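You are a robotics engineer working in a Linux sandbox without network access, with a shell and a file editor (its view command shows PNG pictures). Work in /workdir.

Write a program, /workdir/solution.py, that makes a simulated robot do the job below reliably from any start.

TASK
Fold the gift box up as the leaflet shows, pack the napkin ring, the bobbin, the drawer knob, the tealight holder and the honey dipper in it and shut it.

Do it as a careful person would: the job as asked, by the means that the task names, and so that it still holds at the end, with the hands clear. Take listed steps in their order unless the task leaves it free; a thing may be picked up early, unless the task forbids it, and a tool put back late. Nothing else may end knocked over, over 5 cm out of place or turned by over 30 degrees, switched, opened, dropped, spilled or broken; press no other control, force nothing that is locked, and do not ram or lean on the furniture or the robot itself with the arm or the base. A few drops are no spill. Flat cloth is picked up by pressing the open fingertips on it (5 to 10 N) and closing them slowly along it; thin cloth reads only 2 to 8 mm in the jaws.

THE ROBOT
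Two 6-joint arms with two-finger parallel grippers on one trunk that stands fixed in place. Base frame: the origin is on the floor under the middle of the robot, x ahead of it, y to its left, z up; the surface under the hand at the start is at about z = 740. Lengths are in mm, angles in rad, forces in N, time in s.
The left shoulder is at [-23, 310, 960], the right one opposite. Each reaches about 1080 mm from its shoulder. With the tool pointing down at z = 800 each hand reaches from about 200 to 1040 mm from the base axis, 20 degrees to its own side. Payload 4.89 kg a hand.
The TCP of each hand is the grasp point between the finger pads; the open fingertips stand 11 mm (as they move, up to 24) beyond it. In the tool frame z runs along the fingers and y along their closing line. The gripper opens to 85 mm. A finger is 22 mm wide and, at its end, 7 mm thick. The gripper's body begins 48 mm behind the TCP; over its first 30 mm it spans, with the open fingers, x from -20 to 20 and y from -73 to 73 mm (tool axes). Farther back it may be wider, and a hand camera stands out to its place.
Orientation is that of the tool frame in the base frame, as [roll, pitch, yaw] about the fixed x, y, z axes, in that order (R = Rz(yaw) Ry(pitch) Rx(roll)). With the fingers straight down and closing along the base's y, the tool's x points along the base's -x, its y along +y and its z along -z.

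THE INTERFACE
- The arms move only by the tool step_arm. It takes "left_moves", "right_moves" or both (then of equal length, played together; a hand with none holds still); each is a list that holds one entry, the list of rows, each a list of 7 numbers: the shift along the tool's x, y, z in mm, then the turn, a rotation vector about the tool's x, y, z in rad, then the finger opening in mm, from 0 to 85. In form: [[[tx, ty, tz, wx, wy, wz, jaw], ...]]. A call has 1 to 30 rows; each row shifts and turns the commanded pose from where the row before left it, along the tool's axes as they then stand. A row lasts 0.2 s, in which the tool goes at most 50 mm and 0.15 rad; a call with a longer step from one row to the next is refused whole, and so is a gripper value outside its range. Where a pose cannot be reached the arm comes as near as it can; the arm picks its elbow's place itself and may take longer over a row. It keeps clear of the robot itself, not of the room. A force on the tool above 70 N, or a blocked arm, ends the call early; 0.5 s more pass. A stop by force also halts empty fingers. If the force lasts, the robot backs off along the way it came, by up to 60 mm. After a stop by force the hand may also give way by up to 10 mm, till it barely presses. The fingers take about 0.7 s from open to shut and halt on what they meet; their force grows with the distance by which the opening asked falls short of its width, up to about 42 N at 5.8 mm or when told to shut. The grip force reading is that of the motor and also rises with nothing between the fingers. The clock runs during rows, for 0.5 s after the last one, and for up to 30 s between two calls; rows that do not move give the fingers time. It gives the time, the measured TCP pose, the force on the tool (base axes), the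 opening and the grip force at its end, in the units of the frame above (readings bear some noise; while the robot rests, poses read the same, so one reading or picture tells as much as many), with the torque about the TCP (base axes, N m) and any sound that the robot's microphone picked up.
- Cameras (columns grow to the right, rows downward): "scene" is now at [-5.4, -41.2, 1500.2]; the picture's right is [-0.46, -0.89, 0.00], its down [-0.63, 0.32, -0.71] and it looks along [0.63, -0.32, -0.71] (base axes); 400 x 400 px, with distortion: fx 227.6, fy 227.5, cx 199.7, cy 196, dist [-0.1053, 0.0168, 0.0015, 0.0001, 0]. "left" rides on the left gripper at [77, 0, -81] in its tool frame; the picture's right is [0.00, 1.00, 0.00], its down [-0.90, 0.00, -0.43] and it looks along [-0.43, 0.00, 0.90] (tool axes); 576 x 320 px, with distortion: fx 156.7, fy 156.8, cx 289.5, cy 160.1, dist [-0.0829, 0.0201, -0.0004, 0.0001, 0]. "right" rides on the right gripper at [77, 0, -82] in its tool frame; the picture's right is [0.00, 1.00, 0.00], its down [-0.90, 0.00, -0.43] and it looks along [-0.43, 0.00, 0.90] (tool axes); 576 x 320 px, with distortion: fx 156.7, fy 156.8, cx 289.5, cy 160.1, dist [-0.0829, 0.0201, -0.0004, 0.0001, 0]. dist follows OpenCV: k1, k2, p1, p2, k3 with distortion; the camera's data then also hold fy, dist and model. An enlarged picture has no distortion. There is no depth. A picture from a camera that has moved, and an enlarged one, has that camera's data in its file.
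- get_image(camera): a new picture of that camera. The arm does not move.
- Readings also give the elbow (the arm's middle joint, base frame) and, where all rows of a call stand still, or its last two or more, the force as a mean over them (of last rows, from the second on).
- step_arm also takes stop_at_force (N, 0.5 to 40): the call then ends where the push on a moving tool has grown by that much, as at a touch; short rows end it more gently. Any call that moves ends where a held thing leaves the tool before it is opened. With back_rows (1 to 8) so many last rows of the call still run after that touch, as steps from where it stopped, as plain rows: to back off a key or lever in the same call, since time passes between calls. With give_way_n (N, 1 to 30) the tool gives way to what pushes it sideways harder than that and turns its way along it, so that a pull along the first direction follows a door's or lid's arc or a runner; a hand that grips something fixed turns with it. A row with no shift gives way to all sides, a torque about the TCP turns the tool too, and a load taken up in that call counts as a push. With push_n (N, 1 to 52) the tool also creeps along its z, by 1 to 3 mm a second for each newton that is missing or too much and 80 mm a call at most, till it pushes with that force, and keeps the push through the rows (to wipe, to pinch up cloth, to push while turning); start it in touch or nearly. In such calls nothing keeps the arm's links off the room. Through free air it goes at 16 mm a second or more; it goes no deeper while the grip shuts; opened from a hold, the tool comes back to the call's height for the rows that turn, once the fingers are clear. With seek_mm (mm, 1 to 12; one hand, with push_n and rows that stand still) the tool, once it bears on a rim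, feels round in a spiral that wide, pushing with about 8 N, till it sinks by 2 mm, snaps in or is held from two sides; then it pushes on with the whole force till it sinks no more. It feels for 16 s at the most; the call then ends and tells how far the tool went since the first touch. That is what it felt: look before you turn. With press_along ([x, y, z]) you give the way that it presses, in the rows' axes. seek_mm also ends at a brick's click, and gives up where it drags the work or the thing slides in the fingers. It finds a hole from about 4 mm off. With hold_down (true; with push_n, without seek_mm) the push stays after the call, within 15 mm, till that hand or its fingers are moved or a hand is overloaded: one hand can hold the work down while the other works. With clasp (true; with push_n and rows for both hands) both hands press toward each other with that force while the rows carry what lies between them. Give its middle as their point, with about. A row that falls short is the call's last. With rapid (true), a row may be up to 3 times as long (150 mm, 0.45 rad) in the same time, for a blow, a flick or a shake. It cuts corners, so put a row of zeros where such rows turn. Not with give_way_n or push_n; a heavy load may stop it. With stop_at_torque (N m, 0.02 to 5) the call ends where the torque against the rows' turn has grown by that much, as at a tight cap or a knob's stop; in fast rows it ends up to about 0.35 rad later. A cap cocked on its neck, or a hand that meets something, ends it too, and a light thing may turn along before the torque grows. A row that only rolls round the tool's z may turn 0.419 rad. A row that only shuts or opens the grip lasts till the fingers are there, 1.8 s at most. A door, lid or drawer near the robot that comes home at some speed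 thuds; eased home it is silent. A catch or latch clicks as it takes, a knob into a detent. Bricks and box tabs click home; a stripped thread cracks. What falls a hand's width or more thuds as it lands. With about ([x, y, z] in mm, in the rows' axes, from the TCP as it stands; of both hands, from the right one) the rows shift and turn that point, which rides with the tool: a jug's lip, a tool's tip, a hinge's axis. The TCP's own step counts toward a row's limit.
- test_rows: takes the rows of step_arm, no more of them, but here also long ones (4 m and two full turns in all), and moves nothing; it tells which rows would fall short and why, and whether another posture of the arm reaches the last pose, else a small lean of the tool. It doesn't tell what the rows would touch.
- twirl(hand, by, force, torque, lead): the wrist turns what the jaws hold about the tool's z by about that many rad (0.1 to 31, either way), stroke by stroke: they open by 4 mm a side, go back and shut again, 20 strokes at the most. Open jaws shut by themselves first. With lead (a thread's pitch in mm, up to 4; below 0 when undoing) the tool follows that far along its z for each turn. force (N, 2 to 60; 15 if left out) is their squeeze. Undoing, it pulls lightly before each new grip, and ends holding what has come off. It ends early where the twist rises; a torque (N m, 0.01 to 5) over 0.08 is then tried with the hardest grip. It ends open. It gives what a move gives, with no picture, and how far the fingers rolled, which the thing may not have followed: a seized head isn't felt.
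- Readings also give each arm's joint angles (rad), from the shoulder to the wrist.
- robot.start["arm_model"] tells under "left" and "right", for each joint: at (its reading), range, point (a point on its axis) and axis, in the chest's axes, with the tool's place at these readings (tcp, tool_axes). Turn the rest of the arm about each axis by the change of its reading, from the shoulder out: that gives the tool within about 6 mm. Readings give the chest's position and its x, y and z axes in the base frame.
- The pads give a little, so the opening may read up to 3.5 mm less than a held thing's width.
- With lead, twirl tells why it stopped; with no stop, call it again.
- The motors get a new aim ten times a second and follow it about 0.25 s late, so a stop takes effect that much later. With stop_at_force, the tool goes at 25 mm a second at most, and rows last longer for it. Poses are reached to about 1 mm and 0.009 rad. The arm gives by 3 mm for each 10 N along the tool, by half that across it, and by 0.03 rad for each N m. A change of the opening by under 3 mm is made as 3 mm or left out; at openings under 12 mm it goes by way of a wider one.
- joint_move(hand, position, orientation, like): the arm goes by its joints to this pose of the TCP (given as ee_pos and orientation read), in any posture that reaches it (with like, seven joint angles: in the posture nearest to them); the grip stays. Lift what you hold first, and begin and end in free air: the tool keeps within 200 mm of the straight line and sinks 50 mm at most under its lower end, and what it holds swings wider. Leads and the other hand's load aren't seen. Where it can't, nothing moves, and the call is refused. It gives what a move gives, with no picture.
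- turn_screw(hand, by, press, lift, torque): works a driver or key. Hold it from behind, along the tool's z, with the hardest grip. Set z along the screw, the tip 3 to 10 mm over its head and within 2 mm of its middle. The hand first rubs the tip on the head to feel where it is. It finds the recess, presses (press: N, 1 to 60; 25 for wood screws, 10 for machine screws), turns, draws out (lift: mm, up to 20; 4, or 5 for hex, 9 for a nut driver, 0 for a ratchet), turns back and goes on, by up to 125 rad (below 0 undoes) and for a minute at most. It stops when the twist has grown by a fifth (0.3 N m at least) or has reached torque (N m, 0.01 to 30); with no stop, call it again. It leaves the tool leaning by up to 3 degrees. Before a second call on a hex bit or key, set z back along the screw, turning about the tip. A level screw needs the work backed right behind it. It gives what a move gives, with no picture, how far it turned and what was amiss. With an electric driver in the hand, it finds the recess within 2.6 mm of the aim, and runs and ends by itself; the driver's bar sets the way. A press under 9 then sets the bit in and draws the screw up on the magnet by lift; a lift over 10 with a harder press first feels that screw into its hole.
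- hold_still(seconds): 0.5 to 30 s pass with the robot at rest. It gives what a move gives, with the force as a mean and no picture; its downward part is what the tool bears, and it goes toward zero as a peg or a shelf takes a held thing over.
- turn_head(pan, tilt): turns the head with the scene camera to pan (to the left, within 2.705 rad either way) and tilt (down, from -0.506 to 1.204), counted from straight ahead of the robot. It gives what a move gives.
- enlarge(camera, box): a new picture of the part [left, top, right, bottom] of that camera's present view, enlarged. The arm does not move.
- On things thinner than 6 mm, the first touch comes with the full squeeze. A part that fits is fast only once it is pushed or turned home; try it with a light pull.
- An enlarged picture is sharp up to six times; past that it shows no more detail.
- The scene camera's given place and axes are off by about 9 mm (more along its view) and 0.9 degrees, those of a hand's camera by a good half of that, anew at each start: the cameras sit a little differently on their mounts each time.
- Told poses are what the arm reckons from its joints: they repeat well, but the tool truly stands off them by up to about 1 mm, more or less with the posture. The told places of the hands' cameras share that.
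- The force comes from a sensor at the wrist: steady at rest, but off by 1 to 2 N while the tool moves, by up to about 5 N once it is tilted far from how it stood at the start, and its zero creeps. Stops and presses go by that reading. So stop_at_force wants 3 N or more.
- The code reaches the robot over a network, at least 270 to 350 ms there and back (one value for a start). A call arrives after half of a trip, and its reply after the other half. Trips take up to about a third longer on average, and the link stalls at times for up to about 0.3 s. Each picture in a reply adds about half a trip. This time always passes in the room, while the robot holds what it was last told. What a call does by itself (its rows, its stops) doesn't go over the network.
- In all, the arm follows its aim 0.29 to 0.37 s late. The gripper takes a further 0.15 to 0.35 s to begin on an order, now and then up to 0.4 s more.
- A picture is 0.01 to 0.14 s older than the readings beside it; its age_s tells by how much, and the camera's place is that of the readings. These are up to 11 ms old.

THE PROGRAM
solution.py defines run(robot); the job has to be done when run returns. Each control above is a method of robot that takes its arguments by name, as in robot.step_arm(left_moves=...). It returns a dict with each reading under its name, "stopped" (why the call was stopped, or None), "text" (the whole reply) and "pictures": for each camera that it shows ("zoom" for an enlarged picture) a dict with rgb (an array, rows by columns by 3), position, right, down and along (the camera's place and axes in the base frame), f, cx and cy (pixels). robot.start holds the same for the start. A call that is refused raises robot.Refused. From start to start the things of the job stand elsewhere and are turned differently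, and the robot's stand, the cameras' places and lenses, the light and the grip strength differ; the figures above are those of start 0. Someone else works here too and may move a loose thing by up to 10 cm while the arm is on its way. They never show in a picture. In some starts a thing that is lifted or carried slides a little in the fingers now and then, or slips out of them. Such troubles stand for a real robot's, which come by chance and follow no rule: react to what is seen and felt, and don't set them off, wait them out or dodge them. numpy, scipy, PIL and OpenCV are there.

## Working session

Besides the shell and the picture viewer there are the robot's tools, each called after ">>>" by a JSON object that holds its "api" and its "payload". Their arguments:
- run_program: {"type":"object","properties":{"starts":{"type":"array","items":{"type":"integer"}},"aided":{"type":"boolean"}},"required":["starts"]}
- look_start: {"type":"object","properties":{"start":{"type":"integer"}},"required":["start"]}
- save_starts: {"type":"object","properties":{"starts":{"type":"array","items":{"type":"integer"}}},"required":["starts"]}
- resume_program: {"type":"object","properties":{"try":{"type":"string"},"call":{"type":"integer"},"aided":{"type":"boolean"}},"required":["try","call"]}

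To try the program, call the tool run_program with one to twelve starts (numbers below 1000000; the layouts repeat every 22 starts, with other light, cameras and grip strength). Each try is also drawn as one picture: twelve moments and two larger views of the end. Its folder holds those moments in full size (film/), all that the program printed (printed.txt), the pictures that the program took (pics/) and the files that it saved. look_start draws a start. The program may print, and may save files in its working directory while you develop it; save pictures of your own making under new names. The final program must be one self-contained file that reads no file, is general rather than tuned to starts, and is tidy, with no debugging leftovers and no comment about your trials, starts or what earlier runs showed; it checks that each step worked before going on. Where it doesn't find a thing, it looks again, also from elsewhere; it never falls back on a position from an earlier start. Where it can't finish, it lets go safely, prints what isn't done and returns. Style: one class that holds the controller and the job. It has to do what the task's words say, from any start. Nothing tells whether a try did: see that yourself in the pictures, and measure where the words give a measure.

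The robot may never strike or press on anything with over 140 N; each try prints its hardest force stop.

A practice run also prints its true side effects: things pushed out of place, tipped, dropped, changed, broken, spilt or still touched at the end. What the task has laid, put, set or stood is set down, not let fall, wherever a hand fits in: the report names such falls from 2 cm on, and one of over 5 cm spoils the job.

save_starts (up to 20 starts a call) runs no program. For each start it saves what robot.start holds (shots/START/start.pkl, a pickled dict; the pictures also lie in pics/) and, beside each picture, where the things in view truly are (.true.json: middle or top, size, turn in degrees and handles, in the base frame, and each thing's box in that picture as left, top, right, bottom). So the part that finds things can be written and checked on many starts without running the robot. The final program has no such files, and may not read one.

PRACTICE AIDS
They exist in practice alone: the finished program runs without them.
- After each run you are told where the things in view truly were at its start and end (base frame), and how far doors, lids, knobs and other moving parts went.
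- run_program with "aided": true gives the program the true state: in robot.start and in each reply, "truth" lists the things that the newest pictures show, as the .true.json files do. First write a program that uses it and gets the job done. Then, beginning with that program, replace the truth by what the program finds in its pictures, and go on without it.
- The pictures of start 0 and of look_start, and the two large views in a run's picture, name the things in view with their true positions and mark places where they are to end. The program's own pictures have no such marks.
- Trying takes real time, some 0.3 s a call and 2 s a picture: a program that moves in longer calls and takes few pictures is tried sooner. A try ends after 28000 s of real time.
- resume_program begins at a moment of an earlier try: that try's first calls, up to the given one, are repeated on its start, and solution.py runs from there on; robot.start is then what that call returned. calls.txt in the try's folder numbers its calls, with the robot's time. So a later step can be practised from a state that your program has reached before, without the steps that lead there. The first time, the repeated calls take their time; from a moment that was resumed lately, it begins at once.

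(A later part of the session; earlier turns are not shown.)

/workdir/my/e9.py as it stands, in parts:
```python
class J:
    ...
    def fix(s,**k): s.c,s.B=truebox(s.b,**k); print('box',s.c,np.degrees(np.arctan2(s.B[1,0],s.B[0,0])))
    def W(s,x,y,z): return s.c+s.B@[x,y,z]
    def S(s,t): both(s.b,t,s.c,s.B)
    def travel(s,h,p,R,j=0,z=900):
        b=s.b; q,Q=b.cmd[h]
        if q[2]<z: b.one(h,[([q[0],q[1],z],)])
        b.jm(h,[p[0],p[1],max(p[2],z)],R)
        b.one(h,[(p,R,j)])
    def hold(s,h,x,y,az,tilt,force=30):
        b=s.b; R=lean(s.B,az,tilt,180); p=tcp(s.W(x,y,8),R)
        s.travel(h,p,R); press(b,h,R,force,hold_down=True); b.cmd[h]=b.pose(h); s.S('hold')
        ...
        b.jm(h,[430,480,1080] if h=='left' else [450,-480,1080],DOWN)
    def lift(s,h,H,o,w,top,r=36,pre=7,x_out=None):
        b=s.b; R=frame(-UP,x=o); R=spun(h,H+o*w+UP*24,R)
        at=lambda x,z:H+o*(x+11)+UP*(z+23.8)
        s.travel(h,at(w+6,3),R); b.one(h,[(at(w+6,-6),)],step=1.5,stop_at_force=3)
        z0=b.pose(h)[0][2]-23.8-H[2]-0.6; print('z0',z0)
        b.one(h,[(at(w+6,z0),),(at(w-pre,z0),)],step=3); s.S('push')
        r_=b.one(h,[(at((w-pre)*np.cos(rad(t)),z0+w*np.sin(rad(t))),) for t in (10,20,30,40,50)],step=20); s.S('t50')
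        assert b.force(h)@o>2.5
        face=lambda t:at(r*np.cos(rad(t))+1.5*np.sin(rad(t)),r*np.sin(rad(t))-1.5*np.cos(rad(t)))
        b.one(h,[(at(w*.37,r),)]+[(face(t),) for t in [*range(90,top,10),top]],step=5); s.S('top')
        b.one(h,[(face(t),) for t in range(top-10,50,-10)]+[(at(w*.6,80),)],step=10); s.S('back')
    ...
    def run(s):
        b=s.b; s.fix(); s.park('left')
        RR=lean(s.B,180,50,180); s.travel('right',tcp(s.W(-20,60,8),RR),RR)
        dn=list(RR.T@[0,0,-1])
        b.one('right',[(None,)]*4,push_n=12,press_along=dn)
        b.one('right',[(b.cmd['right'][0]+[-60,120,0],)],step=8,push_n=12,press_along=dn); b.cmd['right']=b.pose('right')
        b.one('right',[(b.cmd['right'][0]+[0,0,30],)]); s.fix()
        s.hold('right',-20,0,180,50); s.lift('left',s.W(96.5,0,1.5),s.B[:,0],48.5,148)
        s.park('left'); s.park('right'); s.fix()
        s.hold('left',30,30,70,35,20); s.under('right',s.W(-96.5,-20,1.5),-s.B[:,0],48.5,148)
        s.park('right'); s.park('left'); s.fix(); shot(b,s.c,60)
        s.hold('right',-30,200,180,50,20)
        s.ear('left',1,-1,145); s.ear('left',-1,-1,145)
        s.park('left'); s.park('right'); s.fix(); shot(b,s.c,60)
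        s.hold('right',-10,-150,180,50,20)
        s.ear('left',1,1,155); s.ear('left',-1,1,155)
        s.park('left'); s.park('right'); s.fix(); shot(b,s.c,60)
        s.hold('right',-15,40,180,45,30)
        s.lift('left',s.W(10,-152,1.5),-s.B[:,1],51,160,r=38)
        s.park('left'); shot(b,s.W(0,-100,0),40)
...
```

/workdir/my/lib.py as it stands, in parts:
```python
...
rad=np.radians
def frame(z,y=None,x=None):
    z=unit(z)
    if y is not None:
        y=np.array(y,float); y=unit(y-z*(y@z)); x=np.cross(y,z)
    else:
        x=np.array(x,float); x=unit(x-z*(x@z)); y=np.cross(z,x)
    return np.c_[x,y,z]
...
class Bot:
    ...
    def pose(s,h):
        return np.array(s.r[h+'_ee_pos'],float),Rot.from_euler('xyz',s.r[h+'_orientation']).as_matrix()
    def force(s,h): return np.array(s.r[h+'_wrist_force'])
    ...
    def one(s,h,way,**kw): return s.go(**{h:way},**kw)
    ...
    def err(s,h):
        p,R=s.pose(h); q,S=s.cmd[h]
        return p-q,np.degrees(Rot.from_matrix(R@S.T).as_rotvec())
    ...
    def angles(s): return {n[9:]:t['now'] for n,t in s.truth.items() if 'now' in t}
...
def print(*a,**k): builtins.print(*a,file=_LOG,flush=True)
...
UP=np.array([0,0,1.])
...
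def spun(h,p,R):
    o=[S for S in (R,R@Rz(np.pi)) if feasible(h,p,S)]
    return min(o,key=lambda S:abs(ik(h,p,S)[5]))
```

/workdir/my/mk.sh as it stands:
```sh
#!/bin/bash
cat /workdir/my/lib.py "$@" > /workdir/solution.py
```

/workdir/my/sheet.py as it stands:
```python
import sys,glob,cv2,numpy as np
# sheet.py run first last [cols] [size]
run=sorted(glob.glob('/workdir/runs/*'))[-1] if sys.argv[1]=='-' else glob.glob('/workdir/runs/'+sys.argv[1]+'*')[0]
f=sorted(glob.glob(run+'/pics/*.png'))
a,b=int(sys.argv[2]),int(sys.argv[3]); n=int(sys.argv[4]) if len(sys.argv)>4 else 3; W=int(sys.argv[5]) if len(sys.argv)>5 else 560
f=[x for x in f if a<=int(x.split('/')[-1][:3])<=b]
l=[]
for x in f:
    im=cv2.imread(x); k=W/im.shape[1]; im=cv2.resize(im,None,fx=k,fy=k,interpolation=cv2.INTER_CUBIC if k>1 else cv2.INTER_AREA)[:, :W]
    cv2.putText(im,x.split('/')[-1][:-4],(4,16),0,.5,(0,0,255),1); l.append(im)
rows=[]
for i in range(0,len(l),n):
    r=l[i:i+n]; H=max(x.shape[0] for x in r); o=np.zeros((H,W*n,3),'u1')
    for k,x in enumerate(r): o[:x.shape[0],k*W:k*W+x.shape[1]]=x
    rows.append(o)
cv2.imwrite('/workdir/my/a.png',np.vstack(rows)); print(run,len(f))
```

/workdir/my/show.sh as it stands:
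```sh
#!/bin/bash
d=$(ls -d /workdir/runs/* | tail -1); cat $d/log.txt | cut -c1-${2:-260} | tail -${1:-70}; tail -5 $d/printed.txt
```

>>> {"api": "run_program", "payload": {"starts": [15], "aided": true}}

```text
start 15: the program crashed; ended at 33 s after 17 calls; force stops 0; side effects: gift box is still touched; picture: runs/019_start15/film.png
truly, at the start (base frame, mm): gift box middle [572.0, -210.0, 741.0], turned 2.0 degrees; napkin ring middle [588.0, -507.0, 751.0], turned -19.0 degrees; gift box inside top [572.0, -208.0, 743.0], turned 2.0 degrees; bobbin middle [582.0, -606.0, 752.0], turned -6.0 degrees; drawer knob middle [480.0, -468.0, 752.0], turned -158.0 degrees; tealight holder middle [787.0, -406.0, 751.0], turned -83.0 degrees; honey dipper middle [879.0, -550.0, 751.0], turned -16.0 degrees; gift box left front ear middle [457.0, -342.0, 741.0], turned to -0.0 degrees (shut 90.0, open 0.0); gift box back wall middle [567.0, -84.0, 741.0], turned to -0.0 degrees (shut 90.0, open 0.0); gift box lid middle [563.0, 36.0, 741.0], turned to 0.0 degrees (shut 90.0, open 0.0); gift box inner wall middle [579.0, -390.0, 741.0], turned to 0.0 degrees (shut 90.0, open 0.0); gift box left lid wing middle [452.0, 35.0, 741.0], turned to 0.0 degrees (shut 90.0, open 0.0); gift box left back ear middle [447.0, -90.0, 741.0], turned to 0.0 degrees (shut 90.0, open 0.0); gift box right lid wing middle [673.0, 44.0, 741.0], turned to 0.0 degrees (shut 90.0, open 0.0); gift box right back ear middle [688.0, -80.0, 741.0], turned to 0.0 degrees (shut 90.0, open 0.0); gift box wall top middle [578.0, -363.0, 741.0], turned to 0.0 degrees (shut 90.0, open 0.0)
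truly, at the end (base frame, mm): gift box middle [516.0, -109.0, 741.0], turned -2.0 degrees; napkin ring middle [588.0, -507.0, 751.0], turned -19.0 degrees; gift box inside top [516.0, -107.0, 743.0], turned -2.0 degrees; bobbin middle [582.0, -606.0, 752.0], turned -6.0 degrees; drawer knob middle [480.0, -468.0, 752.0], turned -158.0 degrees; tealight holder middle [787.0, -406.0, 751.0], turned -83.0 degrees; honey dipper middle [879.0, -550.0, 751.0], turned -16.0 degrees; gift box right side middle [636.0, -114.0, 742.0], turned to 0.1 degrees (shut 90.0, open 0.0); gift box left side middle [395.0, -104.0, 742.0], turned to 0.1 degrees (shut 90.0, open 0.0); gift box front wall middle [510.0, -235.0, 742.0], turned to 0.1 degrees (shut 90.0, open 0.0); gift box back wall middle [521.0, 16.0, 741.0], turned to 0.0 degrees (shut 90.0, open 0.0); gift box right back ear middle [642.0, 11.0, 742.0], turned to 0.0 degrees (shut 90.0, open 0.0); gift box right front ear middle [631.0, -242.0, 742.0], turned to 0.0 degrees (shut 90.0, open 0.0); gift box left back ear middle [401.0, 21.0, 742.0], turned to 0.0 degrees (shut 90.0, open 0.0); gift box left front ear middle [390.0, -231.0, 742.0], turned to 0.0 degrees (shut 90.0, open 0.0); gift box wall top middle [509.0, -262.0, 742.0], turned to 0.0 degrees (shut 90.0, open 0.0)
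truly, parts that move: gift box left front ear turns from 90 (shut) to 0 (open) degrees: -0 at the start, -0 to -0 on the way, 0 at the end; gift box back wall turns from 90 (shut) to 0 (open) degrees: -0 at the start, -0 to -0 on the way, 0 at the end; gift box lid turns from 90 (shut) to 0 (open) degrees: 0 at the start, 0 to 0 on the way, -0 at the end; gift box inner wall turns from 90 (shut) to 0 (open) degrees: 0 at the start, 0 to 0 on the way, 0 at the end; gift box left lid wing turns from 90 (shut) to 0 (open) degrees: 0 at the start, 0 to 0 on the way, 0 at the end; gift box left back ear turns from 90 (shut) to 0 (open) degrees: 0 at the start, 0 to 0 on the way, 0 at the end; gift box right lid wing turns from 90 (shut) to 0 (open) degrees: 0 at the start, 0 to 0 on the way, 0 at the end; gift box right back ear turns from 90 (shut) to 0 (open) degrees: 0 at the start, 0 to 0 on the way, 0 at the end
Traceback (most recent call last):
  File "solution.py", line 258, in run
    def run(robot): J(robot).run()
                    ~~~~~~~~~~~~^^
  File "solution.py", line 245, in run
    s.hold('right',-20,0,180,50); s.lift('left',s.W(96.5,0,1.5),s.B[:,0],48.5,148)
                                  ~~~~~~^^^^^^^^^^^^^^^^^^^^^^^^^^^^^^^^^^^^^^^^^^
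  File "solution.py", line 214, in lift
    assert b.force(h)@o>2.5
           ^^^^^^^^^^^^^^^^
AssertionError
```

```bash
cd /workdir; my/show.sh 80 330; python3 my/sheet.py - 3 300 3 500
```

```text
box [ 571.9 -210.   740. ] 2.1995497350567885
box [ 516.6 -109.6  740. ] -2.5993229848281434
hold L [-114.1  584.6  339.8] F [0.2 1.1 0.3] R [-38.9  -0.2  25.9] F [ 1.2 -1.5 28.8] box [ 0.5 -0.4  1. ] -3.0 0 {}
  stopped: stopped in row 6 (left hand): the force on the tool changed by as much
z0 -1.8999999999999546
push L [154.3   0.   24.4] F [12.8 -0.4  1.2] R [-38.9  -0.1  25.9] F [ 0.7 -1.5 29.2] box [ 0.5 -0.4  1. ] -3.0 0 {}
t50 L [134.4  -0.4  59.9] F [ 0.5  0.4 -0.2] R [-39.7   0.1  26.1] F [-1.4 -0.9 28.4] box [-0.6  0.5  1. ] -2.0 0 {}
                                  ~~~~~~^^^^^^^^^^^^^^^^^^^^^^^^^^^^^^^^^^^^^^^^^^
  File "solution.py", line 214, in lift
    assert b.force(h)@o>2.5
           ^^^^^^^^^^^^^^^^
AssertionError
/workdir/runs/019_start15 1
```

```bash
cd /workdir; cat runs/019_start15/calls.txt | tr '\n' ';'; sed -e '/^def run(robot)/d' my/e9.py > my/j.py
cat > my/e10.py <<'EOF'
def run(robot):
    s=J(robot); b=s.b; s.fix(); h='left'
    o=s.B[:,0]; H=s.W(96.5,0,1.5); w=48.5
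    for face,pre,dz,n,step in (('x',7,0.7,9,0),('y',7,0.7,9,0),('x',12,0.7,9,0)):
        R=frame(-UP,x=o) if face=='x' else frame(-UP,y=o); R=spun(h,H+o*w+UP*24,R); t=11 if face=='x' else 7
        at=lambda x,z:H+o*(x+t)+UP*(z+23.8)
        s.travel(h,at(w+6,3),R,z=800); b.one(h,[(at(w+6,-6),)],step=1.5,stop_at_force=3)
        z0=b.pose(h)[0][2]-23.8-H[2]-0.6; print(face,'z0',z0)
        b.one(h,[(at(w+6,z0),),(at(w-pre,z0),)],step=3)
        for k in range(n):
            p=s.B.T@(b.pose(h)[0]-H)-[t,0,23.8]
            print(k,'tip',p,'F',s.B.T@b.force(h),'T',s.B.T@np.array(b.r['left_wrist_torque'])*1000,'err',b.err(h)[1],b.angles().get('right side'))
            b.one(h,[(at(w-pre,z0+dz*(k+1)),)])
        b.one(h,[(at(w+6,20),)])
EOF
my/mk.sh my/j.py my/e10.py
```

```text
1 0.2 s get_image;2 2.7 s joint_move;3 5.8 s joint_move;4 8.2 s step_arm;5 9.9 s step_arm;6 14.3 s step_arm;7 15.4 s step_arm;8 15.9 s get_image;9 17.6 s step_arm;10 18.9 s joint_move;11 20.6 s step_arm;12 22.4 s step_arm;13 25.0 s joint_move;14 26.7 s step_arm;15 28.9 s step_arm;16 31.0 s step_arm;17 33.0 s step_arm;
```

>>> {"api": "resume_program", "payload": {"try": "019_start15", "call": 13, "aided": true}}

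```text
start 15: the program ran to its end; ended at 89 s after 45 calls; force stops 0; side effects: gift box is still touched; picture: runs/020_start15/film.png
truly, at the start (base frame, mm): gift box middle [572.0, -210.0, 741.0], turned 2.0 degrees; napkin ring middle [588.0, -507.0, 751.0], turned -19.0 degrees; gift box inside top [572.0, -208.0, 743.0], turned 2.0 degrees; bobbin middle [582.0, -606.0, 752.0], turned -6.0 degrees; drawer knob middle [480.0, -468.0, 752.0], turned -158.0 degrees; tealight holder middle [787.0, -406.0, 751.0], turned -83.0 degrees; honey dipper middle [879.0, -550.0, 751.0], turned -16.0 degrees; gift box left front ear middle [457.0, -342.0, 741.0], turned to -0.0 degrees (shut 90.0, open 0.0); gift box back wall middle [567.0, -84.0, 741.0], turned to -0.0 degrees (shut 90.0, open 0.0); gift box lid middle [563.0, 36.0, 741.0], turned to 0.0 degrees (shut 90.0, open 0.0); gift box inner wall middle [579.0, -390.0, 741.0], turned to 0.0 degrees (shut 90.0, open 0.0); gift box left lid wing middle [452.0, 35.0, 741.0], turned to 0.0 degrees (shut 90.0, open 0.0); gift box left back ear middle [447.0, -90.0, 741.0], turned to 0.0 degrees (shut 90.0, open 0.0); gift box right lid wing middle [673.0, 44.0, 741.0], turned to 0.0 degrees (shut 90.0, open 0.0); gift box right back ear middle [688.0, -80.0, 741.0], turned to 0.0 degrees (shut 90.0, open 0.0); gift box wall top middle [578.0, -363.0, 741.0], turned to 0.0 degrees (shut 90.0, open 0.0)
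truly, at the end (base frame, mm): gift box middle [513.0, -108.0, 741.0], turned -2.0 degrees; napkin ring middle [588.0, -507.0, 751.0], turned -19.0 degrees; gift box inside top [514.0, -107.0, 743.0], turned -2.0 degrees; bobbin middle [582.0, -606.0, 752.0], turned -6.0 degrees; drawer knob middle [480.0, -468.0, 752.0], turned -158.0 degrees; tealight holder middle [787.0, -406.0, 751.0], turned -83.0 degrees; honey dipper middle [879.0, -550.0, 751.0], turned -16.0 degrees; gift box right side middle [634.0, -113.0, 741.0], turned to -0.0 degrees (shut 90.0, open 0.0); gift box left side middle [393.0, -104.0, 742.0], turned to 0.1 degrees (shut 90.0, open 0.0); gift box front wall middle [509.0, -234.0, 742.0], turned to 0.1 degrees (shut 90.0, open 0.0); gift box back wall middle [518.0, 17.0, 741.0], turned to 0.0 degrees (shut 90.0, open 0.0); gift box right front ear middle [629.0, -240.0, 742.0], turned to -0.0 degrees (shut 90.0, open 0.0); gift box right back ear middle [638.0, 13.0, 742.0], turned to 0.0 degrees (shut 90.0, open 0.0); gift box left back ear middle [397.0, 21.0, 742.0], turned to 0.0 degrees (shut 90.0, open 0.0); gift box left front ear middle [389.0, -231.0, 742.0], turned to -0.0 degrees (shut 90.0, open 0.0); gift box wall top middle [508.0, -261.0, 742.0], turned to -0.0 degrees (shut 90.0, open 0.0)
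truly, parts that move: gift box left front ear turns from 90 (shut) to 0 (open) degrees: -0 at the start, -0 to -0 on the way, -0 at the end; gift box back wall turns from 90 (shut) to 0 (open) degrees: -0 at the start, -0 to -0 on the way, 0 at the end; gift box lid turns from 90 (shut) to 0 (open) degrees: 0 at the start, 0 to 0 on the way, -0 at the end; gift box inner wall turns from 90 (shut) to 0 (open) degrees: 0 at the start, 0 to 0 on the way, 0 at the end; gift box left lid wing turns from 90 (shut) to 0 (open) degrees: 0 at the start, 0 to 0 on the way, 0 at the end; gift box left back ear turns from 90 (shut) to 0 (open) degrees: 0 at the start, 0 to 0 on the way, 0 at the end; gift box right lid wing turns from 90 (shut) to 0 (open) degrees: 0 at the start, 0 to 0 on the way, 0 at the end; gift box right back ear turns from 90 (shut) to 0 (open) degrees: 0 at the start, 0 to 0 on the way, 0 at the end
```

```bash
cd /workdir; my/show.sh 80 330
```

```text
box [ 516.6 -109.6  740. ] -2.6008414395848827
  stopped: stopped in row 6 (left hand): the force on the tool changed by as much
x z0 -2.1
0 tip [46.2  0.8 -0.6] F [14.3 -0.6 -0.3] T [ -38.6 -252.   -10. ] err [-0.2 -0.9  0.1] 0.8
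1 tip [46.1  0.8 -0.2] F [13.2 -0.7 -0.6] T [ -47.7 -272.4  -10. ] err [-0.2 -0.8  0.1] 1.4
2 tip [46.1  0.7 -0. ] F [13.5 -0.9 -0.8] T [ -37.7 -272.     0. ] err [-0.2 -0.8  0.1] 1.9
3 tip [46.   0.8  0.3] F [13.5 -0.9 -0.4] T [ -37.7 -272.     0. ] err [-0.2 -0.8  0.1] 2.3
4 tip [45.8  1.1  1.5] F [13.3 -0.7 -0.9] T [ -36.8 -292.     0. ] err [-0.1 -0.8  0.1] 3.6
5 tip [45.7  1.2  1.6] F [13.1 -0.5 -0.8] T [ -66.3 -303.3  -10. ] err [-0.1 -0.8  0.1] 3.6
6 tip [45.7  1.3  2.3] F [11.2  1.1 -1.5] T [-150.3 -217.   -30. ] err [-0.1 -0.7  0.1] 4.5
7 tip [45.7  1.3  2.8] F [11.4  1.  -1.9] T [-159.4 -237.5  -10. ] err [-0.1 -0.7  0.1] 5.1
8 tip [45.7  1.1  3.3] F [11.1  1.  -2.1] T [-166.7 -297.9    0. ] err [-0.1 -0.7  0.1] 5.6
  stopped: stopped in row 5 (left hand): the force on the tool changed by as much
y z0 -1.9999999999999774
0 tip [44.2 -0.3 -1.4] F [ 8.  -0.9 -0.2] T [ -54.  -132.6   10. ] err [-0.1 -0.5  0. ] 0.2
1 tip [44.2 -0.2 -1.4] F [ 8.1 -0.9 -1.1] T [ -63.6 -143.    10. ] err [-0.1 -0.5  0. ] 0.2
2 tip [44.1 -0.2 -1. ] F [ 8.  -0.5 -1.1] T [ -24.1 -131.2    0. ] err [-0.1 -0.5  0. ] 0.7
3 tip [44.  -0.4 -0.5] F [ 8.  -0.6 -1.5] T [ -12.7 -160.7    0. ] err [-0.1 -0.5  0. ] 1.4
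4 tip [44.  -0.3  0.6] F [ 8.  -0.2 -2.2] T [-102.2 -174.8    0. ] err [-0.1 -0.5  0. ] 2.8
5 tip [44.  -0.3  0.6] F [ 8.1 -0.  -2. ] T [-103.1 -154.8    0. ] err [-0.1 -0.5  0. ] 2.8
6 tip [43.8 -0.1  1.7] F [ 8.4 -0.5 -2.3] T [ -73.6 -143.5  -10. ] err [-0.1 -0.5  0. ] 4.1
7 tip [43.9 -0.1  2.7] F [ 8.2 -0.7 -2.6] T [ -62.7 -163.     0. ] err [-0.1 -0.5  0. ] 5.1
8 tip [43.9 -0.1  2.7] F [ 8.3 -0.7 -2.7] T [ -42.7 -162.1   10. ] err [-0.1 -0.5  0. ] 5.2
  stopped: stopped in row 6 (left hand): the force on the tool changed by as much
x z0 -1.8999999999999546
0 tip [43.6  1.  -0.2] F [20.2 -1.6 -0.2] T [ -45.  -332.4   30. ] err [-0.2 -1.3  0.2] 1.5
1 tip [43.5  1.1 -0.1] F [19.6 -1.6 -0.4] T [ -24.5 -341.5   30. ] err [-0.2 -1.3  0.2] 1.7
2 tip [43.4  1.1  1.2] F [19.2 -1.7 -0.9] T [  17.7 -389.6   30. ] err [-0.2 -1.3  0.2] 3.0
3 tip [43.3  1.2  1.3] F [18.8 -1.2 -1. ] T [ -82.2 -394.1   20. ] err [-0.2 -1.3  0.2] 3.0
4 tip [43.3  1.2  1.6] F [16.2 -0.4 -1.4] T [ -11.4 -410.9   20. ] err [-0.2 -1.1  0.1] 3.7
5 tip [43.2  1.3  2.1] F [16.3 -0.2 -1.9] T [ -52.2 -392.8   10. ] err [-0.2 -1.1  0.1] 4.2
6 tip [43.2  1.3  2.5] F [16.1 -0.1 -1.7] T [ -41.8 -402.3   10. ] err [-0.2 -1.1  0.1] 4.9
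7 tip [43.1  1.3  3. ] F [16.6 -0.3 -1.9] T [ -33.2 -371.9   10. ] err [-0.2 -1.1  0.1] 5.5
8 tip [42.9  1.4  3.7] F [16.1 -0.1 -1.9] T [ -62.2 -393.2   10. ] err [-0.2 -1.2  0.1] 6.3
```

```bash
cd /workdir; python3 - <<'EOF'
s=open('my/e9.py').read()
s=s.replace("for t in (10,20,30,40,50)],step=20)","for t in (1.5,3,4.5,6,7.5,9,11,13,15,18,21,25,30,35,40,45,50)],step=20)")
open('my/e9.py','w').write(s)
EOF
my/mk.sh my/e9.py
```

```text
(no output)
```

>>> {"api": "run_program", "payload": {"starts": [15], "aided": true}}

```text
start 15: the program crashed; ended at 36 s after 17 calls; force stops 0; side effects: gift box is still touched; picture: runs/021_start15/film.png
truly, at the start (base frame, mm): gift box middle [572.0, -210.0, 741.0], turned 2.0 degrees; napkin ring middle [588.0, -507.0, 751.0], turned -19.0 degrees; gift box inside top [572.0, -208.0, 743.0], turned 2.0 degrees; bobbin middle [582.0, -606.0, 752.0], turned -6.0 degrees; drawer knob middle [480.0, -468.0, 752.0], turned -158.0 degrees; tealight holder middle [787.0, -406.0, 751.0], turned -83.0 degrees; honey dipper middle [879.0, -550.0, 751.0], turned -16.0 degrees; gift box left front ear middle [457.0, -342.0, 741.0], turned to -0.0 degrees (shut 90.0, open 0.0); gift box back wall middle [567.0, -84.0, 741.0], turned to -0.0 degrees (shut 90.0, open 0.0); gift box lid middle [563.0, 36.0, 741.0], turned to 0.0 degrees (shut 90.0, open 0.0); gift box inner wall middle [579.0, -390.0, 741.0], turned to 0.0 degrees (shut 90.0, open 0.0); gift box left lid wing middle [452.0, 35.0, 741.0], turned to 0.0 degrees (shut 90.0, open 0.0); gift box left back ear middle [447.0, -90.0, 741.0], turned to 0.0 degrees (shut 90.0, open 0.0); gift box right lid wing middle [673.0, 44.0, 741.0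], turned to 0.0 degrees (shut 90.0, open 0.0); gift box right back ear middle [688.0, -80.0, 741.0], turned to 0.0 degrees (shut 90.0, open 0.0); gift box wall top middle [578.0, -363.0, 741.0], turned to 0.0 degrees (shut 90.0, open 0.0)
truly, at the end (base frame, mm): gift box middle [517.0, -108.0, 741.0], turned -2.0 degrees; napkin ring middle [588.0, -507.0, 751.0], turned -19.0 degrees; gift box inside top [517.0, -107.0, 743.0], turned -2.0 degrees; bobbin middle [582.0, -606.0, 752.0], turned -6.0 degrees; drawer knob middle [480.0, -468.0, 752.0], turned -158.0 degrees; tealight holder middle [787.0, -406.0, 751.0], turned -83.0 degrees; honey dipper middle [879.0, -550.0, 751.0], turned -16.0 degrees; gift box right side middle [638.0, -112.0, 743.0], turned to 3.9 degrees (shut 90.0, open 0.0); gift box left side middle [397.0, -105.0, 742.0], turned to 0.1 degrees (shut 90.0, open 0.0); gift box front wall middle [514.0, -234.0, 742.0], turned to 0.2 degrees (shut 90.0, open 0.0); gift box back wall middle [521.0, 17.0, 741.0], turned to 0.0 degrees (shut 90.0, open 0.0); gift box right back ear middle [641.0, 13.0, 743.0], turned to 0.0 degrees (shut 90.0, open 0.0); gift box right front ear middle [634.0, -239.0, 743.0], turned to 0.0 degrees (shut 90.0, open 0.0); gift box left back ear middle [400.0, 20.0, 742.0], turned to 0.0 degrees (shut 90.0, open 0.0); gift box left front ear middle [393.0, -232.0, 742.0], turned to 0.0 degrees (shut 90.0, open 0.0); gift box wall top middle [513.0, -261.0, 742.0], turned to 0.0 degrees (shut 90.0, open 0.0)
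truly, parts that move: gift box left front ear turns from 90 (shut) to 0 (open) degrees: -0 at the start, -0 to -0 on the way, 0 at the end; gift box back wall turns from 90 (shut) to 0 (open) degrees: -0 at the start, -0 to -0 on the way, 0 at the end; gift box lid turns from 90 (shut) to 0 (open) degrees: 0 at the start, 0 to 0 on the way, 0 at the end; gift box inner wall turns from 90 (shut) to 0 (open) degrees: 0 at the start, 0 to 0 on the way, 0 at the end; gift box left lid wing turns from 90 (shut) to 0 (open) degrees: 0 at the start, 0 to 0 on the way, 0 at the end; gift box left back ear turns from 90 (shut) to 0 (open) degrees: 0 at the start, 0 to 0 on the way, 0 at the end; gift box right lid wing turns from 90 (shut) to 0 (open) degrees: 0 at the start, 0 to 0 on the way, 0 at the end; gift box right back ear turns from 90 (shut) to 0 (open) degrees: 0 at the start, 0 to 0 on the way, 0 at the end
Traceback (most recent call last):
  File "solution.py", line 258, in run
    def run(robot): J(robot).run()
                    ~~~~~~~~~~~~^^
  File "solution.py", line 245, in run
    s.hold('right',-20,0,180,50); s.lift('left',s.W(96.5,0,1.5),s.B[:,0],48.5,148)
                                  ~~~~~~^^^^^^^^^^^^^^^^^^^^^^^^^^^^^^^^^^^^^^^^^^
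  File "solution.py", line 214, in lift
    assert b.force(h)@o>2.5
           ^^^^^^^^^^^^^^^^
AssertionError
```

```bash
cd /workdir; my/show.sh 80 330; python3 my/sheet.py - 3 300 3 500
```

```text
box [ 571.9 -210.   740. ] 2.1995497350567885
box [ 517.5 -108.8  740. ] -1.7550927530576697
hold L [-106.3  585.7  340.2] F [ 0.3  0.6 -0.2] R [-38.6  -0.2  25.9] F [ 0.8 -0.8 28.9] box [ 0.5 -0.2  1. ] -2.0 0 {}
  stopped: stopped in row 6 (left hand): the force on the tool changed by as much
z0 -2.1
push L [154.1   0.4  24.3] F [12.6 -0.2  0.1] R [-38.8  -0.1  25.9] F [ 0.4 -0.5 29.5] box [ 0.5 -0.2  1. ] -2.0 0 {}
t50 L [134.5   0.3  60. ] F [0.2 0.3 0.2] R [-39.3   0.   25.9] F [-0.1 -0.1 28.9] box [-0.6  0.8  1. ] -2.0 0 {'right side': 3.9}
                                  ~~~~~~^^^^^^^^^^^^^^^^^^^^^^^^^^^^^^^^^^^^^^^^^^
  File "solution.py", line 214, in lift
    assert b.force(h)@o>2.5
           ^^^^^^^^^^^^^^^^
AssertionError
/workdir/runs/021_start15 1
```

```bash
cd /workdir; cat > my/e10.py <<'EOF'
def run(robot):
    s=J(robot); b=s.b; s.fix(); h='left'
    o=s.B[:,0]; H=s.W(96.5,0,1.5); w=48.5
    for face,pre in (('x',7),):
        R=frame(-UP,x=o) if face=='x' else frame(-UP,y=o); R=spun(h,H+o*w+UP*24,R); t=11 if face=='x' else 7
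        at=lambda x,z:H+o*(x+t)+UP*(z+23.8)
        s.travel(h,at(w+6,3),R,z=800); b.one(h,[(at(w+6,-6),)],step=1.5,stop_at_force=3)
        z0=b.pose(h)[0][2]-23.8-H[2]-0.6; print(face,'z0',z0)
        b.one(h,[(at(w+6,z0),),(at(w-pre,z0),)],step=3)
        for k in range(2,36,2):
            p=s.B.T@(b.pose(h)[0]-H)-[t,0,23.8]; a=b.angles().get('right side'); e=rad(a); F=s.B.T@b.force(h)
            print(k-2,'tip',p,'F',F,'angle',a,'along %.1f across %.1f'%(p[0]*np.cos(e)+p[2]*np.sin(e),p[2]*np.cos(e)-p[0]*np.sin(e)),'N %.1f T %.1f'%(F[0]*np.cos(e)+F[2]*np.sin(e),F[2]*np.cos(e)-F[0]*np.sin(e)),b.truth['gift box']['centre'],b.truth['gift box']['tilt'])
            b.one(h,[(at((w-pre)*np.cos(rad(k)),z0+w*np.sin(rad(k))),)])
        b.one(h,[(at(w+6,50),)])
EOF
my/mk.sh my/j.py my/e10.py
```

```text
(no output)
```

>>> {"api": "resume_program", "payload": {"try": "019_start15", "call": 13, "aided": true}}

```text
start 15: the program ran to its end; ended at 55 s after 23 calls; force stops 0; side effects: gift box is still touched; picture: runs/022_start15/film.png
truly, at the start (base frame, mm): gift box middle [572.0, -210.0, 741.0], turned 2.0 degrees; napkin ring middle [588.0, -507.0, 751.0], turned -19.0 degrees; gift box inside top [572.0, -208.0, 743.0], turned 2.0 degrees; bobbin middle [582.0, -606.0, 752.0], turned -6.0 degrees; drawer knob middle [480.0, -468.0, 752.0], turned -158.0 degrees; tealight holder middle [787.0, -406.0, 751.0], turned -83.0 degrees; honey dipper middle [879.0, -550.0, 751.0], turned -16.0 degrees; gift box left front ear middle [457.0, -342.0, 741.0], turned to -0.0 degrees (shut 90.0, open 0.0); gift box back wall middle [567.0, -84.0, 741.0], turned to -0.0 degrees (shut 90.0, open 0.0); gift box lid middle [563.0,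 36.0, 741.0], turned to 0.0 degrees (shut 90.0, open 0.0); gift box inner wall middle [579.0, -390.0, 741.0], turned to 0.0 degrees (shut 90.0, open 0.0); gift box left lid wing middle [452.0, 35.0, 741.0], turned to 0.0 degrees (shut 90.0, open 0.0); gift box left back ear middle [447.0, -90.0, 741.0], turned to 0.0 degrees (shut 90.0, open 0.0); gift box right lid wing middle [673.0, 44.0, 741.0], turned to 0.0 degrees (shut 90.0, open 0.0); gift box right back ear middle [688.0, -80.0, 741.0], turned to 0.0 degrees (shut 90.0, open 0.0); gift box wall top middle [578.0, -363.0, 741.0], turned to 0.0 degrees (shut 90.0, open 0.0)
truly, at the end (base frame, mm): gift box middle [516.0, -109.0, 741.0], turned -2.0 degrees; napkin ring middle [588.0, -507.0, 751.0], turned -19.0 degrees; gift box inside top [516.0, -107.0, 743.0], turned -2.0 degrees; bobbin middle [582.0, -606.0, 752.0], turned -6.0 degrees; drawer knob middle [480.0, -468.0, 752.0], turned -158.0 degrees; tealight holder middle [787.0, -406.0, 751.0], turned -83.0 degrees; honey dipper middle [879.0, -550.0, 751.0], turned -16.0 degrees; gift box left side middle [395.0, -104.0, 742.0], turned to 0.1 degrees (shut 90.0, open 0.0); gift box right side middle [636.0, -114.0, 742.0], turned to 0.3 degrees (shut 90.0, open 0.0); gift box front wall middle [511.0, -235.0, 742.0], turned to 0.1 degrees (shut 90.0, open 0.0); gift box back wall middle [521.0, 17.0, 741.0], turned to 0.0 degrees (shut 90.0, open 0.0); gift box left back ear middle [401.0, 21.0, 742.0], turned to 0.0 degrees (shut 90.0, open 0.0); gift box right back ear middle [641.0, 11.0, 742.0], turned to 0.0 degrees (shut 90.0, open 0.0); gift box right front ear middle [631.0, -241.0, 742.0], turned to 0.0 degrees (shut 90.0, open 0.0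); gift box left front ear middle [390.0, -231.0, 742.0], turned to -0.0 degrees (shut 90.0, open 0.0); gift box wall top middle [509.0, -262.0, 742.0], turned to -0.0 degrees (shut 90.0, open 0.0)
truly, parts that move: gift box left front ear turns from 90 (shut) to 0 (open) degrees: -0 at the start, -0 to -0 on the way, -0 at the end; gift box back wall turns from 90 (shut) to 0 (open) degrees: -0 at the start, -0 to -0 on the way, 0 at the end; gift box lid turns from 90 (shut) to 0 (open) degrees: 0 at the start, 0 to 0 on the way, 0 at the end; gift box inner wall turns from 90 (shut) to 0 (open) degrees: 0 at the start, 0 to 0 on the way, 0 at the end; gift box left lid wing turns from 90 (shut) to 0 (open) degrees: 0 at the start, 0 to 0 on the way, 0 at the end; gift box left back ear turns from 90 (shut) to 0 (open) degrees: 0 at the start, 0 to 0 on the way, 0 at the end; gift box right lid wing turns from 90 (shut) to 0 (open) degrees: 0 at the start, 0 to 0 on the way, 0 at the end; gift box right back ear turns from 90 (shut) to 0 (open) degrees: 0 at the start, 0 to 0 on the way, 0 at the end
```

```bash
cd /workdir; my/show.sh 80 330
```

```text
box [ 516.6 -109.6  740. ] -2.6008414395848827
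  stopped: stopped in row 6 (left hand): the force on the tool changed by as much
x z0 -2.1
0 tip [46.2  0.8 -0.6] F [14.3 -0.6 -0.3] angle 0.8 along 46.2 across -1.2 N 14.3 T -0.5 [516.0, -109.0, 741.0] 0
2 tip [46.2  0.8  0.6] F [13.5 -1.1 -1.3] angle 2.4 along 46.2 across -1.3 N 13.4 T -1.9 [516.0, -109.0, 741.0] 0
4 tip [45.8  0.9  1.6] F [13.6 -1.3 -1.4] angle 3.8 along 45.8 across -1.4 N 13.4 T -2.3 [516.0, -109.0, 741.0] 0
6 tip [45.5  0.8  3.4] F [13.5 -1.3 -1.2] angle 6.0 along 45.6 across -1.4 N 13.3 T -2.6 [516.0, -109.0, 741.0] 0
8 tip [45.5  0.8  5. ] F [13.8 -1.5 -1.6] angle 7.8 along 45.8 across -1.2 N 13.4 T -3.5 [516.0, -109.0, 741.0] 0
10 tip [45.1  1.   6.2] F [14.2 -1.7 -1.9] angle 9.5 along 45.5 across -1.3 N 13.7 T -4.2 [516.0, -109.0, 741.0] 0
12 tip [44.8  1.1  7.6] F [13.8 -1.2 -2.6] angle 11.1 along 45.4 across -1.2 N 13.0 T -5.2 [516.0, -109.0, 741.0] 0
14 tip [44.4  1.4  8.8] F [14.4  0.7 -2.8] angle 12.5 along 45.2 across -1.0 N 13.4 T -5.8 [516.0, -109.0, 741.0] 0
16 tip [43.9  1.5 11.2] F [13.5  1.3 -3.1] angle 15.2 along 45.3 across -0.7 N 12.2 T -6.5 [516.0, -109.0, 741.0] 0
18 tip [39.6 -0.5 12.5] F [-0.1  0.7 -0.2] angle 0.3 along 39.6 across 12.3 N -0.1 T -0.2 [516.0, -109.0, 741.0] 0
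20 tip [39.   0.4 14.5] F [-0.2  0.6 -0.1] angle 0.3 along 39.1 across 14.3 N -0.2 T -0.1 [516.0, -109.0, 741.0] 0
22 tip [38.8  0.4 15.7] F [0.5 0.6 0.3] angle 0.3 along 38.9 across 15.5 N 0.5 T 0.3 [516.0, -109.0, 741.0] 0
24 tip [38.   0.4 17.6] F [ 0.1  0.5 -0.8] angle 0.3 along 38.1 across 17.4 N 0.1 T -0.8 [516.0, -109.0, 741.0] 0
26 tip [37.5  0.6 18.9] F [ 0.4  0.1 -0.5] angle 0.3 along 37.6 across 18.7 N 0.4 T -0.5 [516.0, -109.0, 741.0] 0
28 tip [36.4  0.  20.4] F [ 0.2  0.3 -0.4] angle 0.3 along 36.6 across 20.2 N 0.2 T -0.4 [516.0, -109.0, 741.0] 0
30 tip [36.2 -0.2 21.9] F [ 0.1  0.  -0.6] angle 0.3 along 36.3 across 21.7 N 0.1 T -0.6 [516.0, -109.0, 741.0] 0
32 tip [35.5  0.1 23.6] F [ 0.6 -0.1 -0.5] angle 0.3 along 35.7 across 23.4 N 0.6 T -0.5 [516.0, -109.0, 741.0] 0
```

```bash
cd /workdir; python3 - <<'EOF'
s=open('my/e9.py').read()
a=s.index("        b.one(h,[(at(w+6,z0),),(at(w-pre,z0),)],step=3)"); e=s.index("        face=lambda t:at(r*")
s=s[:a]+'''        b.one(h,[(at(w+6,z0),),(at(w-pre,z0),)],step=3)
        pre+=(edge-b.force(h)@o)/2.0
        b.one(h,[(at(w-pre,z0),)],step=2); s.S('push')
        x=(b.pose(h)[0]-H)@o-11+2; H=H+o*(x-w); pre=pre+x-w; print('shift',x-w,'pre',pre)
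        fade=lambda t:np.interp(t,[22,50],[pre,6])
        b.one(h,[(at((w-fade(t))*np.cos(rad(t)),z0+(w-fade(t)/2)*np.sin(rad(t))),) for t in (2,4,7,10,13,16,19,22,26,30,35,40,45,50)],step=20); s.S('t50')
        assert b.force(h)@o>2.5
'''+s[e:]
s=s.replace("pre=7,x_out=None","pre=7,edge=23")
s=s.replace("s.hold('right',-20,0,180,50);","s.hold('right',-20,0,180,50,40);").replace("180,45,30)","180,45,40)")
s=s.replace("if q[2]<z: b.one(h,[([q[0],q[1],z],)])","if q[2]<z: b.one(h,[([q[0],q[1],z],)]); b.cmd[h]=b.pose(h)")
open('my/e9.py','w').write(s)
EOF
my/mk.sh my/e9.py
```

```text
(no output)
```

>>> {"api": "run_program", "payload": {"starts": [15], "aided": true}}

```text
start 15: the program crashed; ended at 39 s after 18 calls; force stops 0; side effects: gift box is still touched; picture: runs/023_start15/film.png
truly, at the start (base frame, mm): gift box middle [572.0, -210.0, 741.0], turned 2.0 degrees; napkin ring middle [588.0, -507.0, 751.0], turned -19.0 degrees; gift box inside top [572.0, -208.0, 743.0], turned 2.0 degrees; bobbin middle [582.0, -606.0, 752.0], turned -6.0 degrees; drawer knob middle [480.0, -468.0, 752.0], turned -158.0 degrees; tealight holder middle [787.0, -406.0, 751.0], turned -83.0 degrees; honey dipper middle [879.0, -550.0, 751.0], turned -16.0 degrees; gift box left front ear middle [457.0, -342.0, 741.0], turned to -0.0 degrees (shut 90.0, open 0.0); gift box back wall middle [567.0, -84.0, 741.0], turned to -0.0 degrees (shut 90.0, open 0.0); gift box lid middle [563.0, 36.0, 741.0], turned to 0.0 degrees (shut 90.0, open 0.0); gift box inner wall middle [579.0, -390.0, 741.0], turned to 0.0 degrees (shut 90.0, open 0.0); gift box left lid wing middle [452.0, 35.0, 741.0], turned to 0.0 degrees (shut 90.0, open 0.0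); gift box left back ear middle [447.0, -90.0, 741.0], turned to 0.0 degrees (shut 90.0, open 0.0); gift box right lid wing middle [673.0, 44.0, 741.0], turned to 0.0 degrees (shut 90.0, open 0.0); gift box right back ear middle [688.0, -80.0, 741.0], turned to 0.0 degrees (shut 90.0, open 0.0); gift box wall top middle [578.0, -363.0, 741.0], turned to 0.0 degrees (shut 90.0, open 0.0)
truly, at the end (base frame, mm): gift box middle [517.0, -108.0, 741.0], turned -1.0 degrees; napkin ring middle [588.0, -507.0, 751.0], turned -19.0 degrees; gift box inside top [517.0, -106.0, 743.0], turned -1.0 degrees; bobbin middle [582.0, -606.0, 752.0], turned -6.0 degrees; drawer knob middle [480.0, -468.0, 752.0], turned -158.0 degrees; tealight holder middle [787.0, -406.0, 751.0], turned -83.0 degrees; honey dipper middle [879.0, -550.0, 751.0], turned -16.0 degrees; gift box right side middle [636.0, -111.0, 748.0], turned to 16.8 degrees (shut 90.0, open 0.0); gift box left side middle [396.0, -105.0, 742.0], turned to 0.1 degrees (shut 90.0, open 0.0); gift box front wall middle [514.0, -233.0, 742.0], turned to 0.2 degrees (shut 90.0, open 0.0); gift box back wall middle [520.0, 18.0, 741.0], turned to 0.0 degrees (shut 90.0, open 0.0); gift box right back ear middle [639.0, 15.0, 748.0], turned to 0.0 degrees (shut 90.0, open 0.0); gift box right front ear middle [633.0, -238.0, 748.0], turned to 0.0 degrees (shut 90.0, open 0.0); gift box left back ear middle [399.0, 21.0, 742.0], turned to 0.0 degrees (shut 90.0, open 0.0); gift box left front ear middle [393.0, -232.0, 742.0], turned to 0.0 degrees (shut 90.0, open 0.0); gift box wall top middle [513.0, -261.0, 742.0], turned to -0.0 degrees (shut 90.0, open 0.0)
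truly, parts that move: gift box left front ear turns from 90 (shut) to 0 (open) degrees: -0 at the start, -0 to -0 on the way, 0 at the end; gift box back wall turns from 90 (shut) to 0 (open) degrees: -0 at the start, -0 to -0 on the way, 0 at the end; gift box lid turns from 90 (shut) to 0 (open) degrees: 0 at the start, 0 to 0 on the way, 0 at the end; gift box inner wall turns from 90 (shut) to 0 (open) degrees: 0 at the start, 0 to 0 on the way, -0 at the end; gift box left lid wing turns from 90 (shut) to 0 (open) degrees: 0 at the start, 0 to 0 on the way, 0 at the end; gift box left back ear turns from 90 (shut) to 0 (open) degrees: 0 at the start, 0 to 0 on the way, 0 at the end; gift box right lid wing turns from 90 (shut) to 0 (open) degrees: 0 at the start, 0 to 0 on the way, 0 at the end; gift box right back ear turns from 90 (shut) to 0 (open) degrees: 0 at the start, 0 to 0 on the way, 0 at the end
Traceback (most recent call last):
  File "solution.py", line 262, in run
    def run(robot): J(robot).run()
                    ~~~~~~~~~~~~^^
  File "solution.py", line 249, in run
    s.hold('right',-20,0,180,50,40); s.lift('left',s.W(96.5,0,1.5),s.B[:,0],48.5,148)
                                     ~~~~~~^^^^^^^^^^^^^^^^^^^^^^^^^^^^^^^^^^^^^^^^^^
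  File "solution.py", line 218, in lift
    assert b.force(h)@o>2.5
           ^^^^^^^^^^^^^^^^
AssertionError
```

```bash
cd /workdir; my/show.sh 80 330; python3 my/sheet.py - 3 300 3 500
```

```text
box [ 571.9 -210.   740. ] 2.1995497350567885
box [ 517.8 -108.2  740. ] -1.6910887963184802
hold L [-106.   585.2  340.3] F [ 0.2  1.2 -0.2] R [-38.6   0.1  26. ] F [ 0.5 -1.3 33.5] box [0.2 0.2 1. ] -2.0 0 {}
  stopped: stopped in row 5 (left hand): the force on the tool changed by as much
z0 -1.9999999999999774
push L [153.3   1.2  24.4] F [21.1 -2.   0.1] R [-39.5   0.2  25.7] F [-1.2 -0.9 41.7] box [-0.8  0.2  1. ] -2.0 0 {}
shift -0.7203889989239869 pre 9.682948751871827
t50 L [134.2   0.6  58. ] F [-0.3  0.2 -0.8] R [-40.    0.3  25.7] F [-1.6 -0.4 40.7] box [-0.8  0.2  1. ] -1.0 0 {'right side': 16.8}
                                     ~~~~~~^^^^^^^^^^^^^^^^^^^^^^^^^^^^^^^^^^^^^^^^^^
  File "solution.py", line 218, in lift
    assert b.force(h)@o>2.5
           ^^^^^^^^^^^^^^^^
AssertionError
/workdir/runs/023_start15 1
```

```bash
cd /workdir; python3 - <<'EOF'
s=open('my/e9.py').read()
a=s.index("        fade=lambda"); e=s.index("        face=lambda t:at(r*")
s=s[:a]+'''        b.one(h,[(at((w-pre)*np.cos(rad(t)),z0+(w-pre*.7)*np.sin(rad(t))),) for t in (2,4,7,10,13,16,19,22,26,30,35,40)],step=20); s.S('t40')
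        assert b.force(h)@o>5
        b.one(h,[(at(w*.77+3,w*.55),),(at(w+4,w*.3),),(at(w+4,1),)],step=10); s.S('rest')
        b.one(h,[(at(w*np.cos(rad(t))-5,w*(np.sin(rad(t))-.3)),) for t in (19,25,31,37,43,49,55)],step=4); s.S('t55')
'''+s[e:]
s=s.replace("[(at(w*.37,r),)]","[(at(w*.3,r*.85),)]")
open('my/e9.py','w').write(s)
EOF
my/mk.sh my/e9.py
```

```text
(no output)
```

>>> {"api": "run_program", "payload": {"starts": [15], "aided": true}}

```text
start 15: the program crashed; ended at 122 s after 51 calls; force stops 0; side effects: gift box lid is still touched; picture: runs/024_start15/film.png
truly, at the start (base frame, mm): gift box middle [572.0, -210.0, 741.0], turned 2.0 degrees; napkin ring middle [588.0, -507.0, 751.0], turned -19.0 degrees; gift box inside top [572.0, -208.0, 743.0], turned 2.0 degrees; bobbin middle [582.0, -606.0, 752.0], turned -6.0 degrees; drawer knob middle [480.0, -468.0, 752.0], turned -158.0 degrees; tealight holder middle [787.0, -406.0, 751.0], turned -83.0 degrees; honey dipper middle [879.0, -550.0, 751.0], turned -16.0 degrees; gift box left front ear middle [457.0, -342.0, 741.0], turned to -0.0 degrees (shut 90.0, open 0.0); gift box back wall middle [567.0, -84.0, 741.0], turned to -0.0 degrees (shut 90.0, open 0.0); gift box lid middle [563.0, 36.0, 741.0], turned to 0.0 degrees (shut 90.0, open 0.0); gift box inner wall middle [579.0, -390.0, 741.0], turned to 0.0 degrees (shut 90.0, open 0.0); gift box left lid wing middle [452.0, 35.0, 741.0], turned to 0.0 degrees (shut 90.0, open 0.0); gift box left back ear middle [447.0, -90.0, 741.0], turned to 0.0 degrees (shut 90.0, open 0.0); gift box right lid wing middle [673.0, 44.0, 741.0], turned to 0.0 degrees (shut 90.0, open 0.0); gift box right back ear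 middle [688.0, -80.0, 741.0], turned to 0.0 degrees (shut 90.0, open 0.0); gift box wall top middle [578.0, -363.0, 741.0], turned to 0.0 degrees (shut 90.0, open 0.0)
truly, at the end (base frame, mm): gift box middle [519.0, -108.0, 742.0], turned -1.0 degrees; napkin ring middle [588.0, -507.0, 751.0], turned -19.0 degrees; gift box inside top [519.0, -106.0, 743.0], turned -1.0 degrees; bobbin middle [582.0, -606.0, 752.0], turned -6.0 degrees; drawer knob middle [480.0, -468.0, 752.0], turned -158.0 degrees; tealight holder middle [787.0, -406.0, 751.0], turned -83.0 degrees; honey dipper middle [879.0, -550.0, 751.0], turned -16.0 degrees; gift box lid middle [523.0, 138.0, 741.0], turned to 0.0 degrees (shut 90.0, open 0.0); gift box right front ear middle [597.0, -217.0, 774.0], turned to 72.1 degrees (shut 90.0, open 0.0); gift box left lid wing middle [412.0, 143.0, 742.0], turned to 0.1 degrees (shut 90.0, open 0.0); gift box back wall middle [521.0, 18.0, 741.0], turned to -0.0 degrees (shut 90.0, open 0.0); gift box left back ear middle [417.0, 19.0, 764.0], turned to -0.9 degrees (shut 90.0, open 0.0); gift box front wall middle [517.0, -234.0, 742.0], turned to 0.0 degrees (shut 90.0, open 0.0); gift box wall top middle [516.0, -261.0, 742.0], turned to -0.0 degrees (shut 90.0, open 0.0); gift box inner wall middle [516.0, -288.0, 742.0], turned to -0.0 degrees (shut 90.0, open 0.0); gift box right side middle [625.0, -110.0, 764.0], turned to 67.0 degrees (shut 90.0, open 0.0)
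truly, parts that move: gift box left front ear turns from 90 (shut) to 0 (open) degrees: -0 at the start, -8.7 to -0 on the way, -0.9 at the end; gift box back wall turns from 90 (shut) to 0 (open) degrees: -0 at the start, -0 to -0 on the way, -0 at the end; gift box lid turns from 90 (shut) to 0 (open) degrees: 0 at the start, 0 to 0 on the way, 0 at the end; gift box inner wall turns from 90 (shut) to 0 (open) degrees: 0 at the start, 0 to 0 on the way, -0 at the end; gift box left lid wing turns from 90 (shut) to 0 (open) degrees: 0 at the start, 0 to 0.1 on the way, 0.1 at the end; gift box left back ear turns from 90 (shut) to 0 (open) degrees: 0 at the start, -8.7 to 0 on the way, -0.9 at the end; gift box right lid wing turns from 90 (shut) to 0 (open) degrees: 0 at the start, 0 to 0.1 on the way, 0.1 at the end; gift box right back ear turns from 90 (shut) to 0 (open) degrees: 0 at the start, -3.9 to 0 on the way, -0.9 at the end
Traceback (most recent call last):
  File "solution.py", line 263, in run
    def run(robot): J(robot).run()
                    ~~~~~~~~~~~~^^
  File "solution.py", line 255, in run
    s.ear('left',1,-1,145); s.ear('left',-1,-1,145)
                            ~~~~~^^^^^^^^^^^^^^^^^^
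  File "solution.py", line 240, in ear
    s.travel(h,face(0,25),R,z=840)
    ~~~~~~~~^^^^^^^^^^^^^^^^^^^^^^
  File "solution.py", line 198, in travel
    b.jm(h,[p[0],p[1],max(p[2],z)],R)
    ~~~~^^^^^^^^^^^^^^^^^^^^^^^^^^^^^
  File "solution.py", line 68, in jm
    r=s.note(s.robot.joint_move(**a)); s.cmd[h]=(np.array(p,float),R); return r
             ~~~~~~~~~~~~~~~~~~^^^^^
Refused: it found no way there; nothing moved
```

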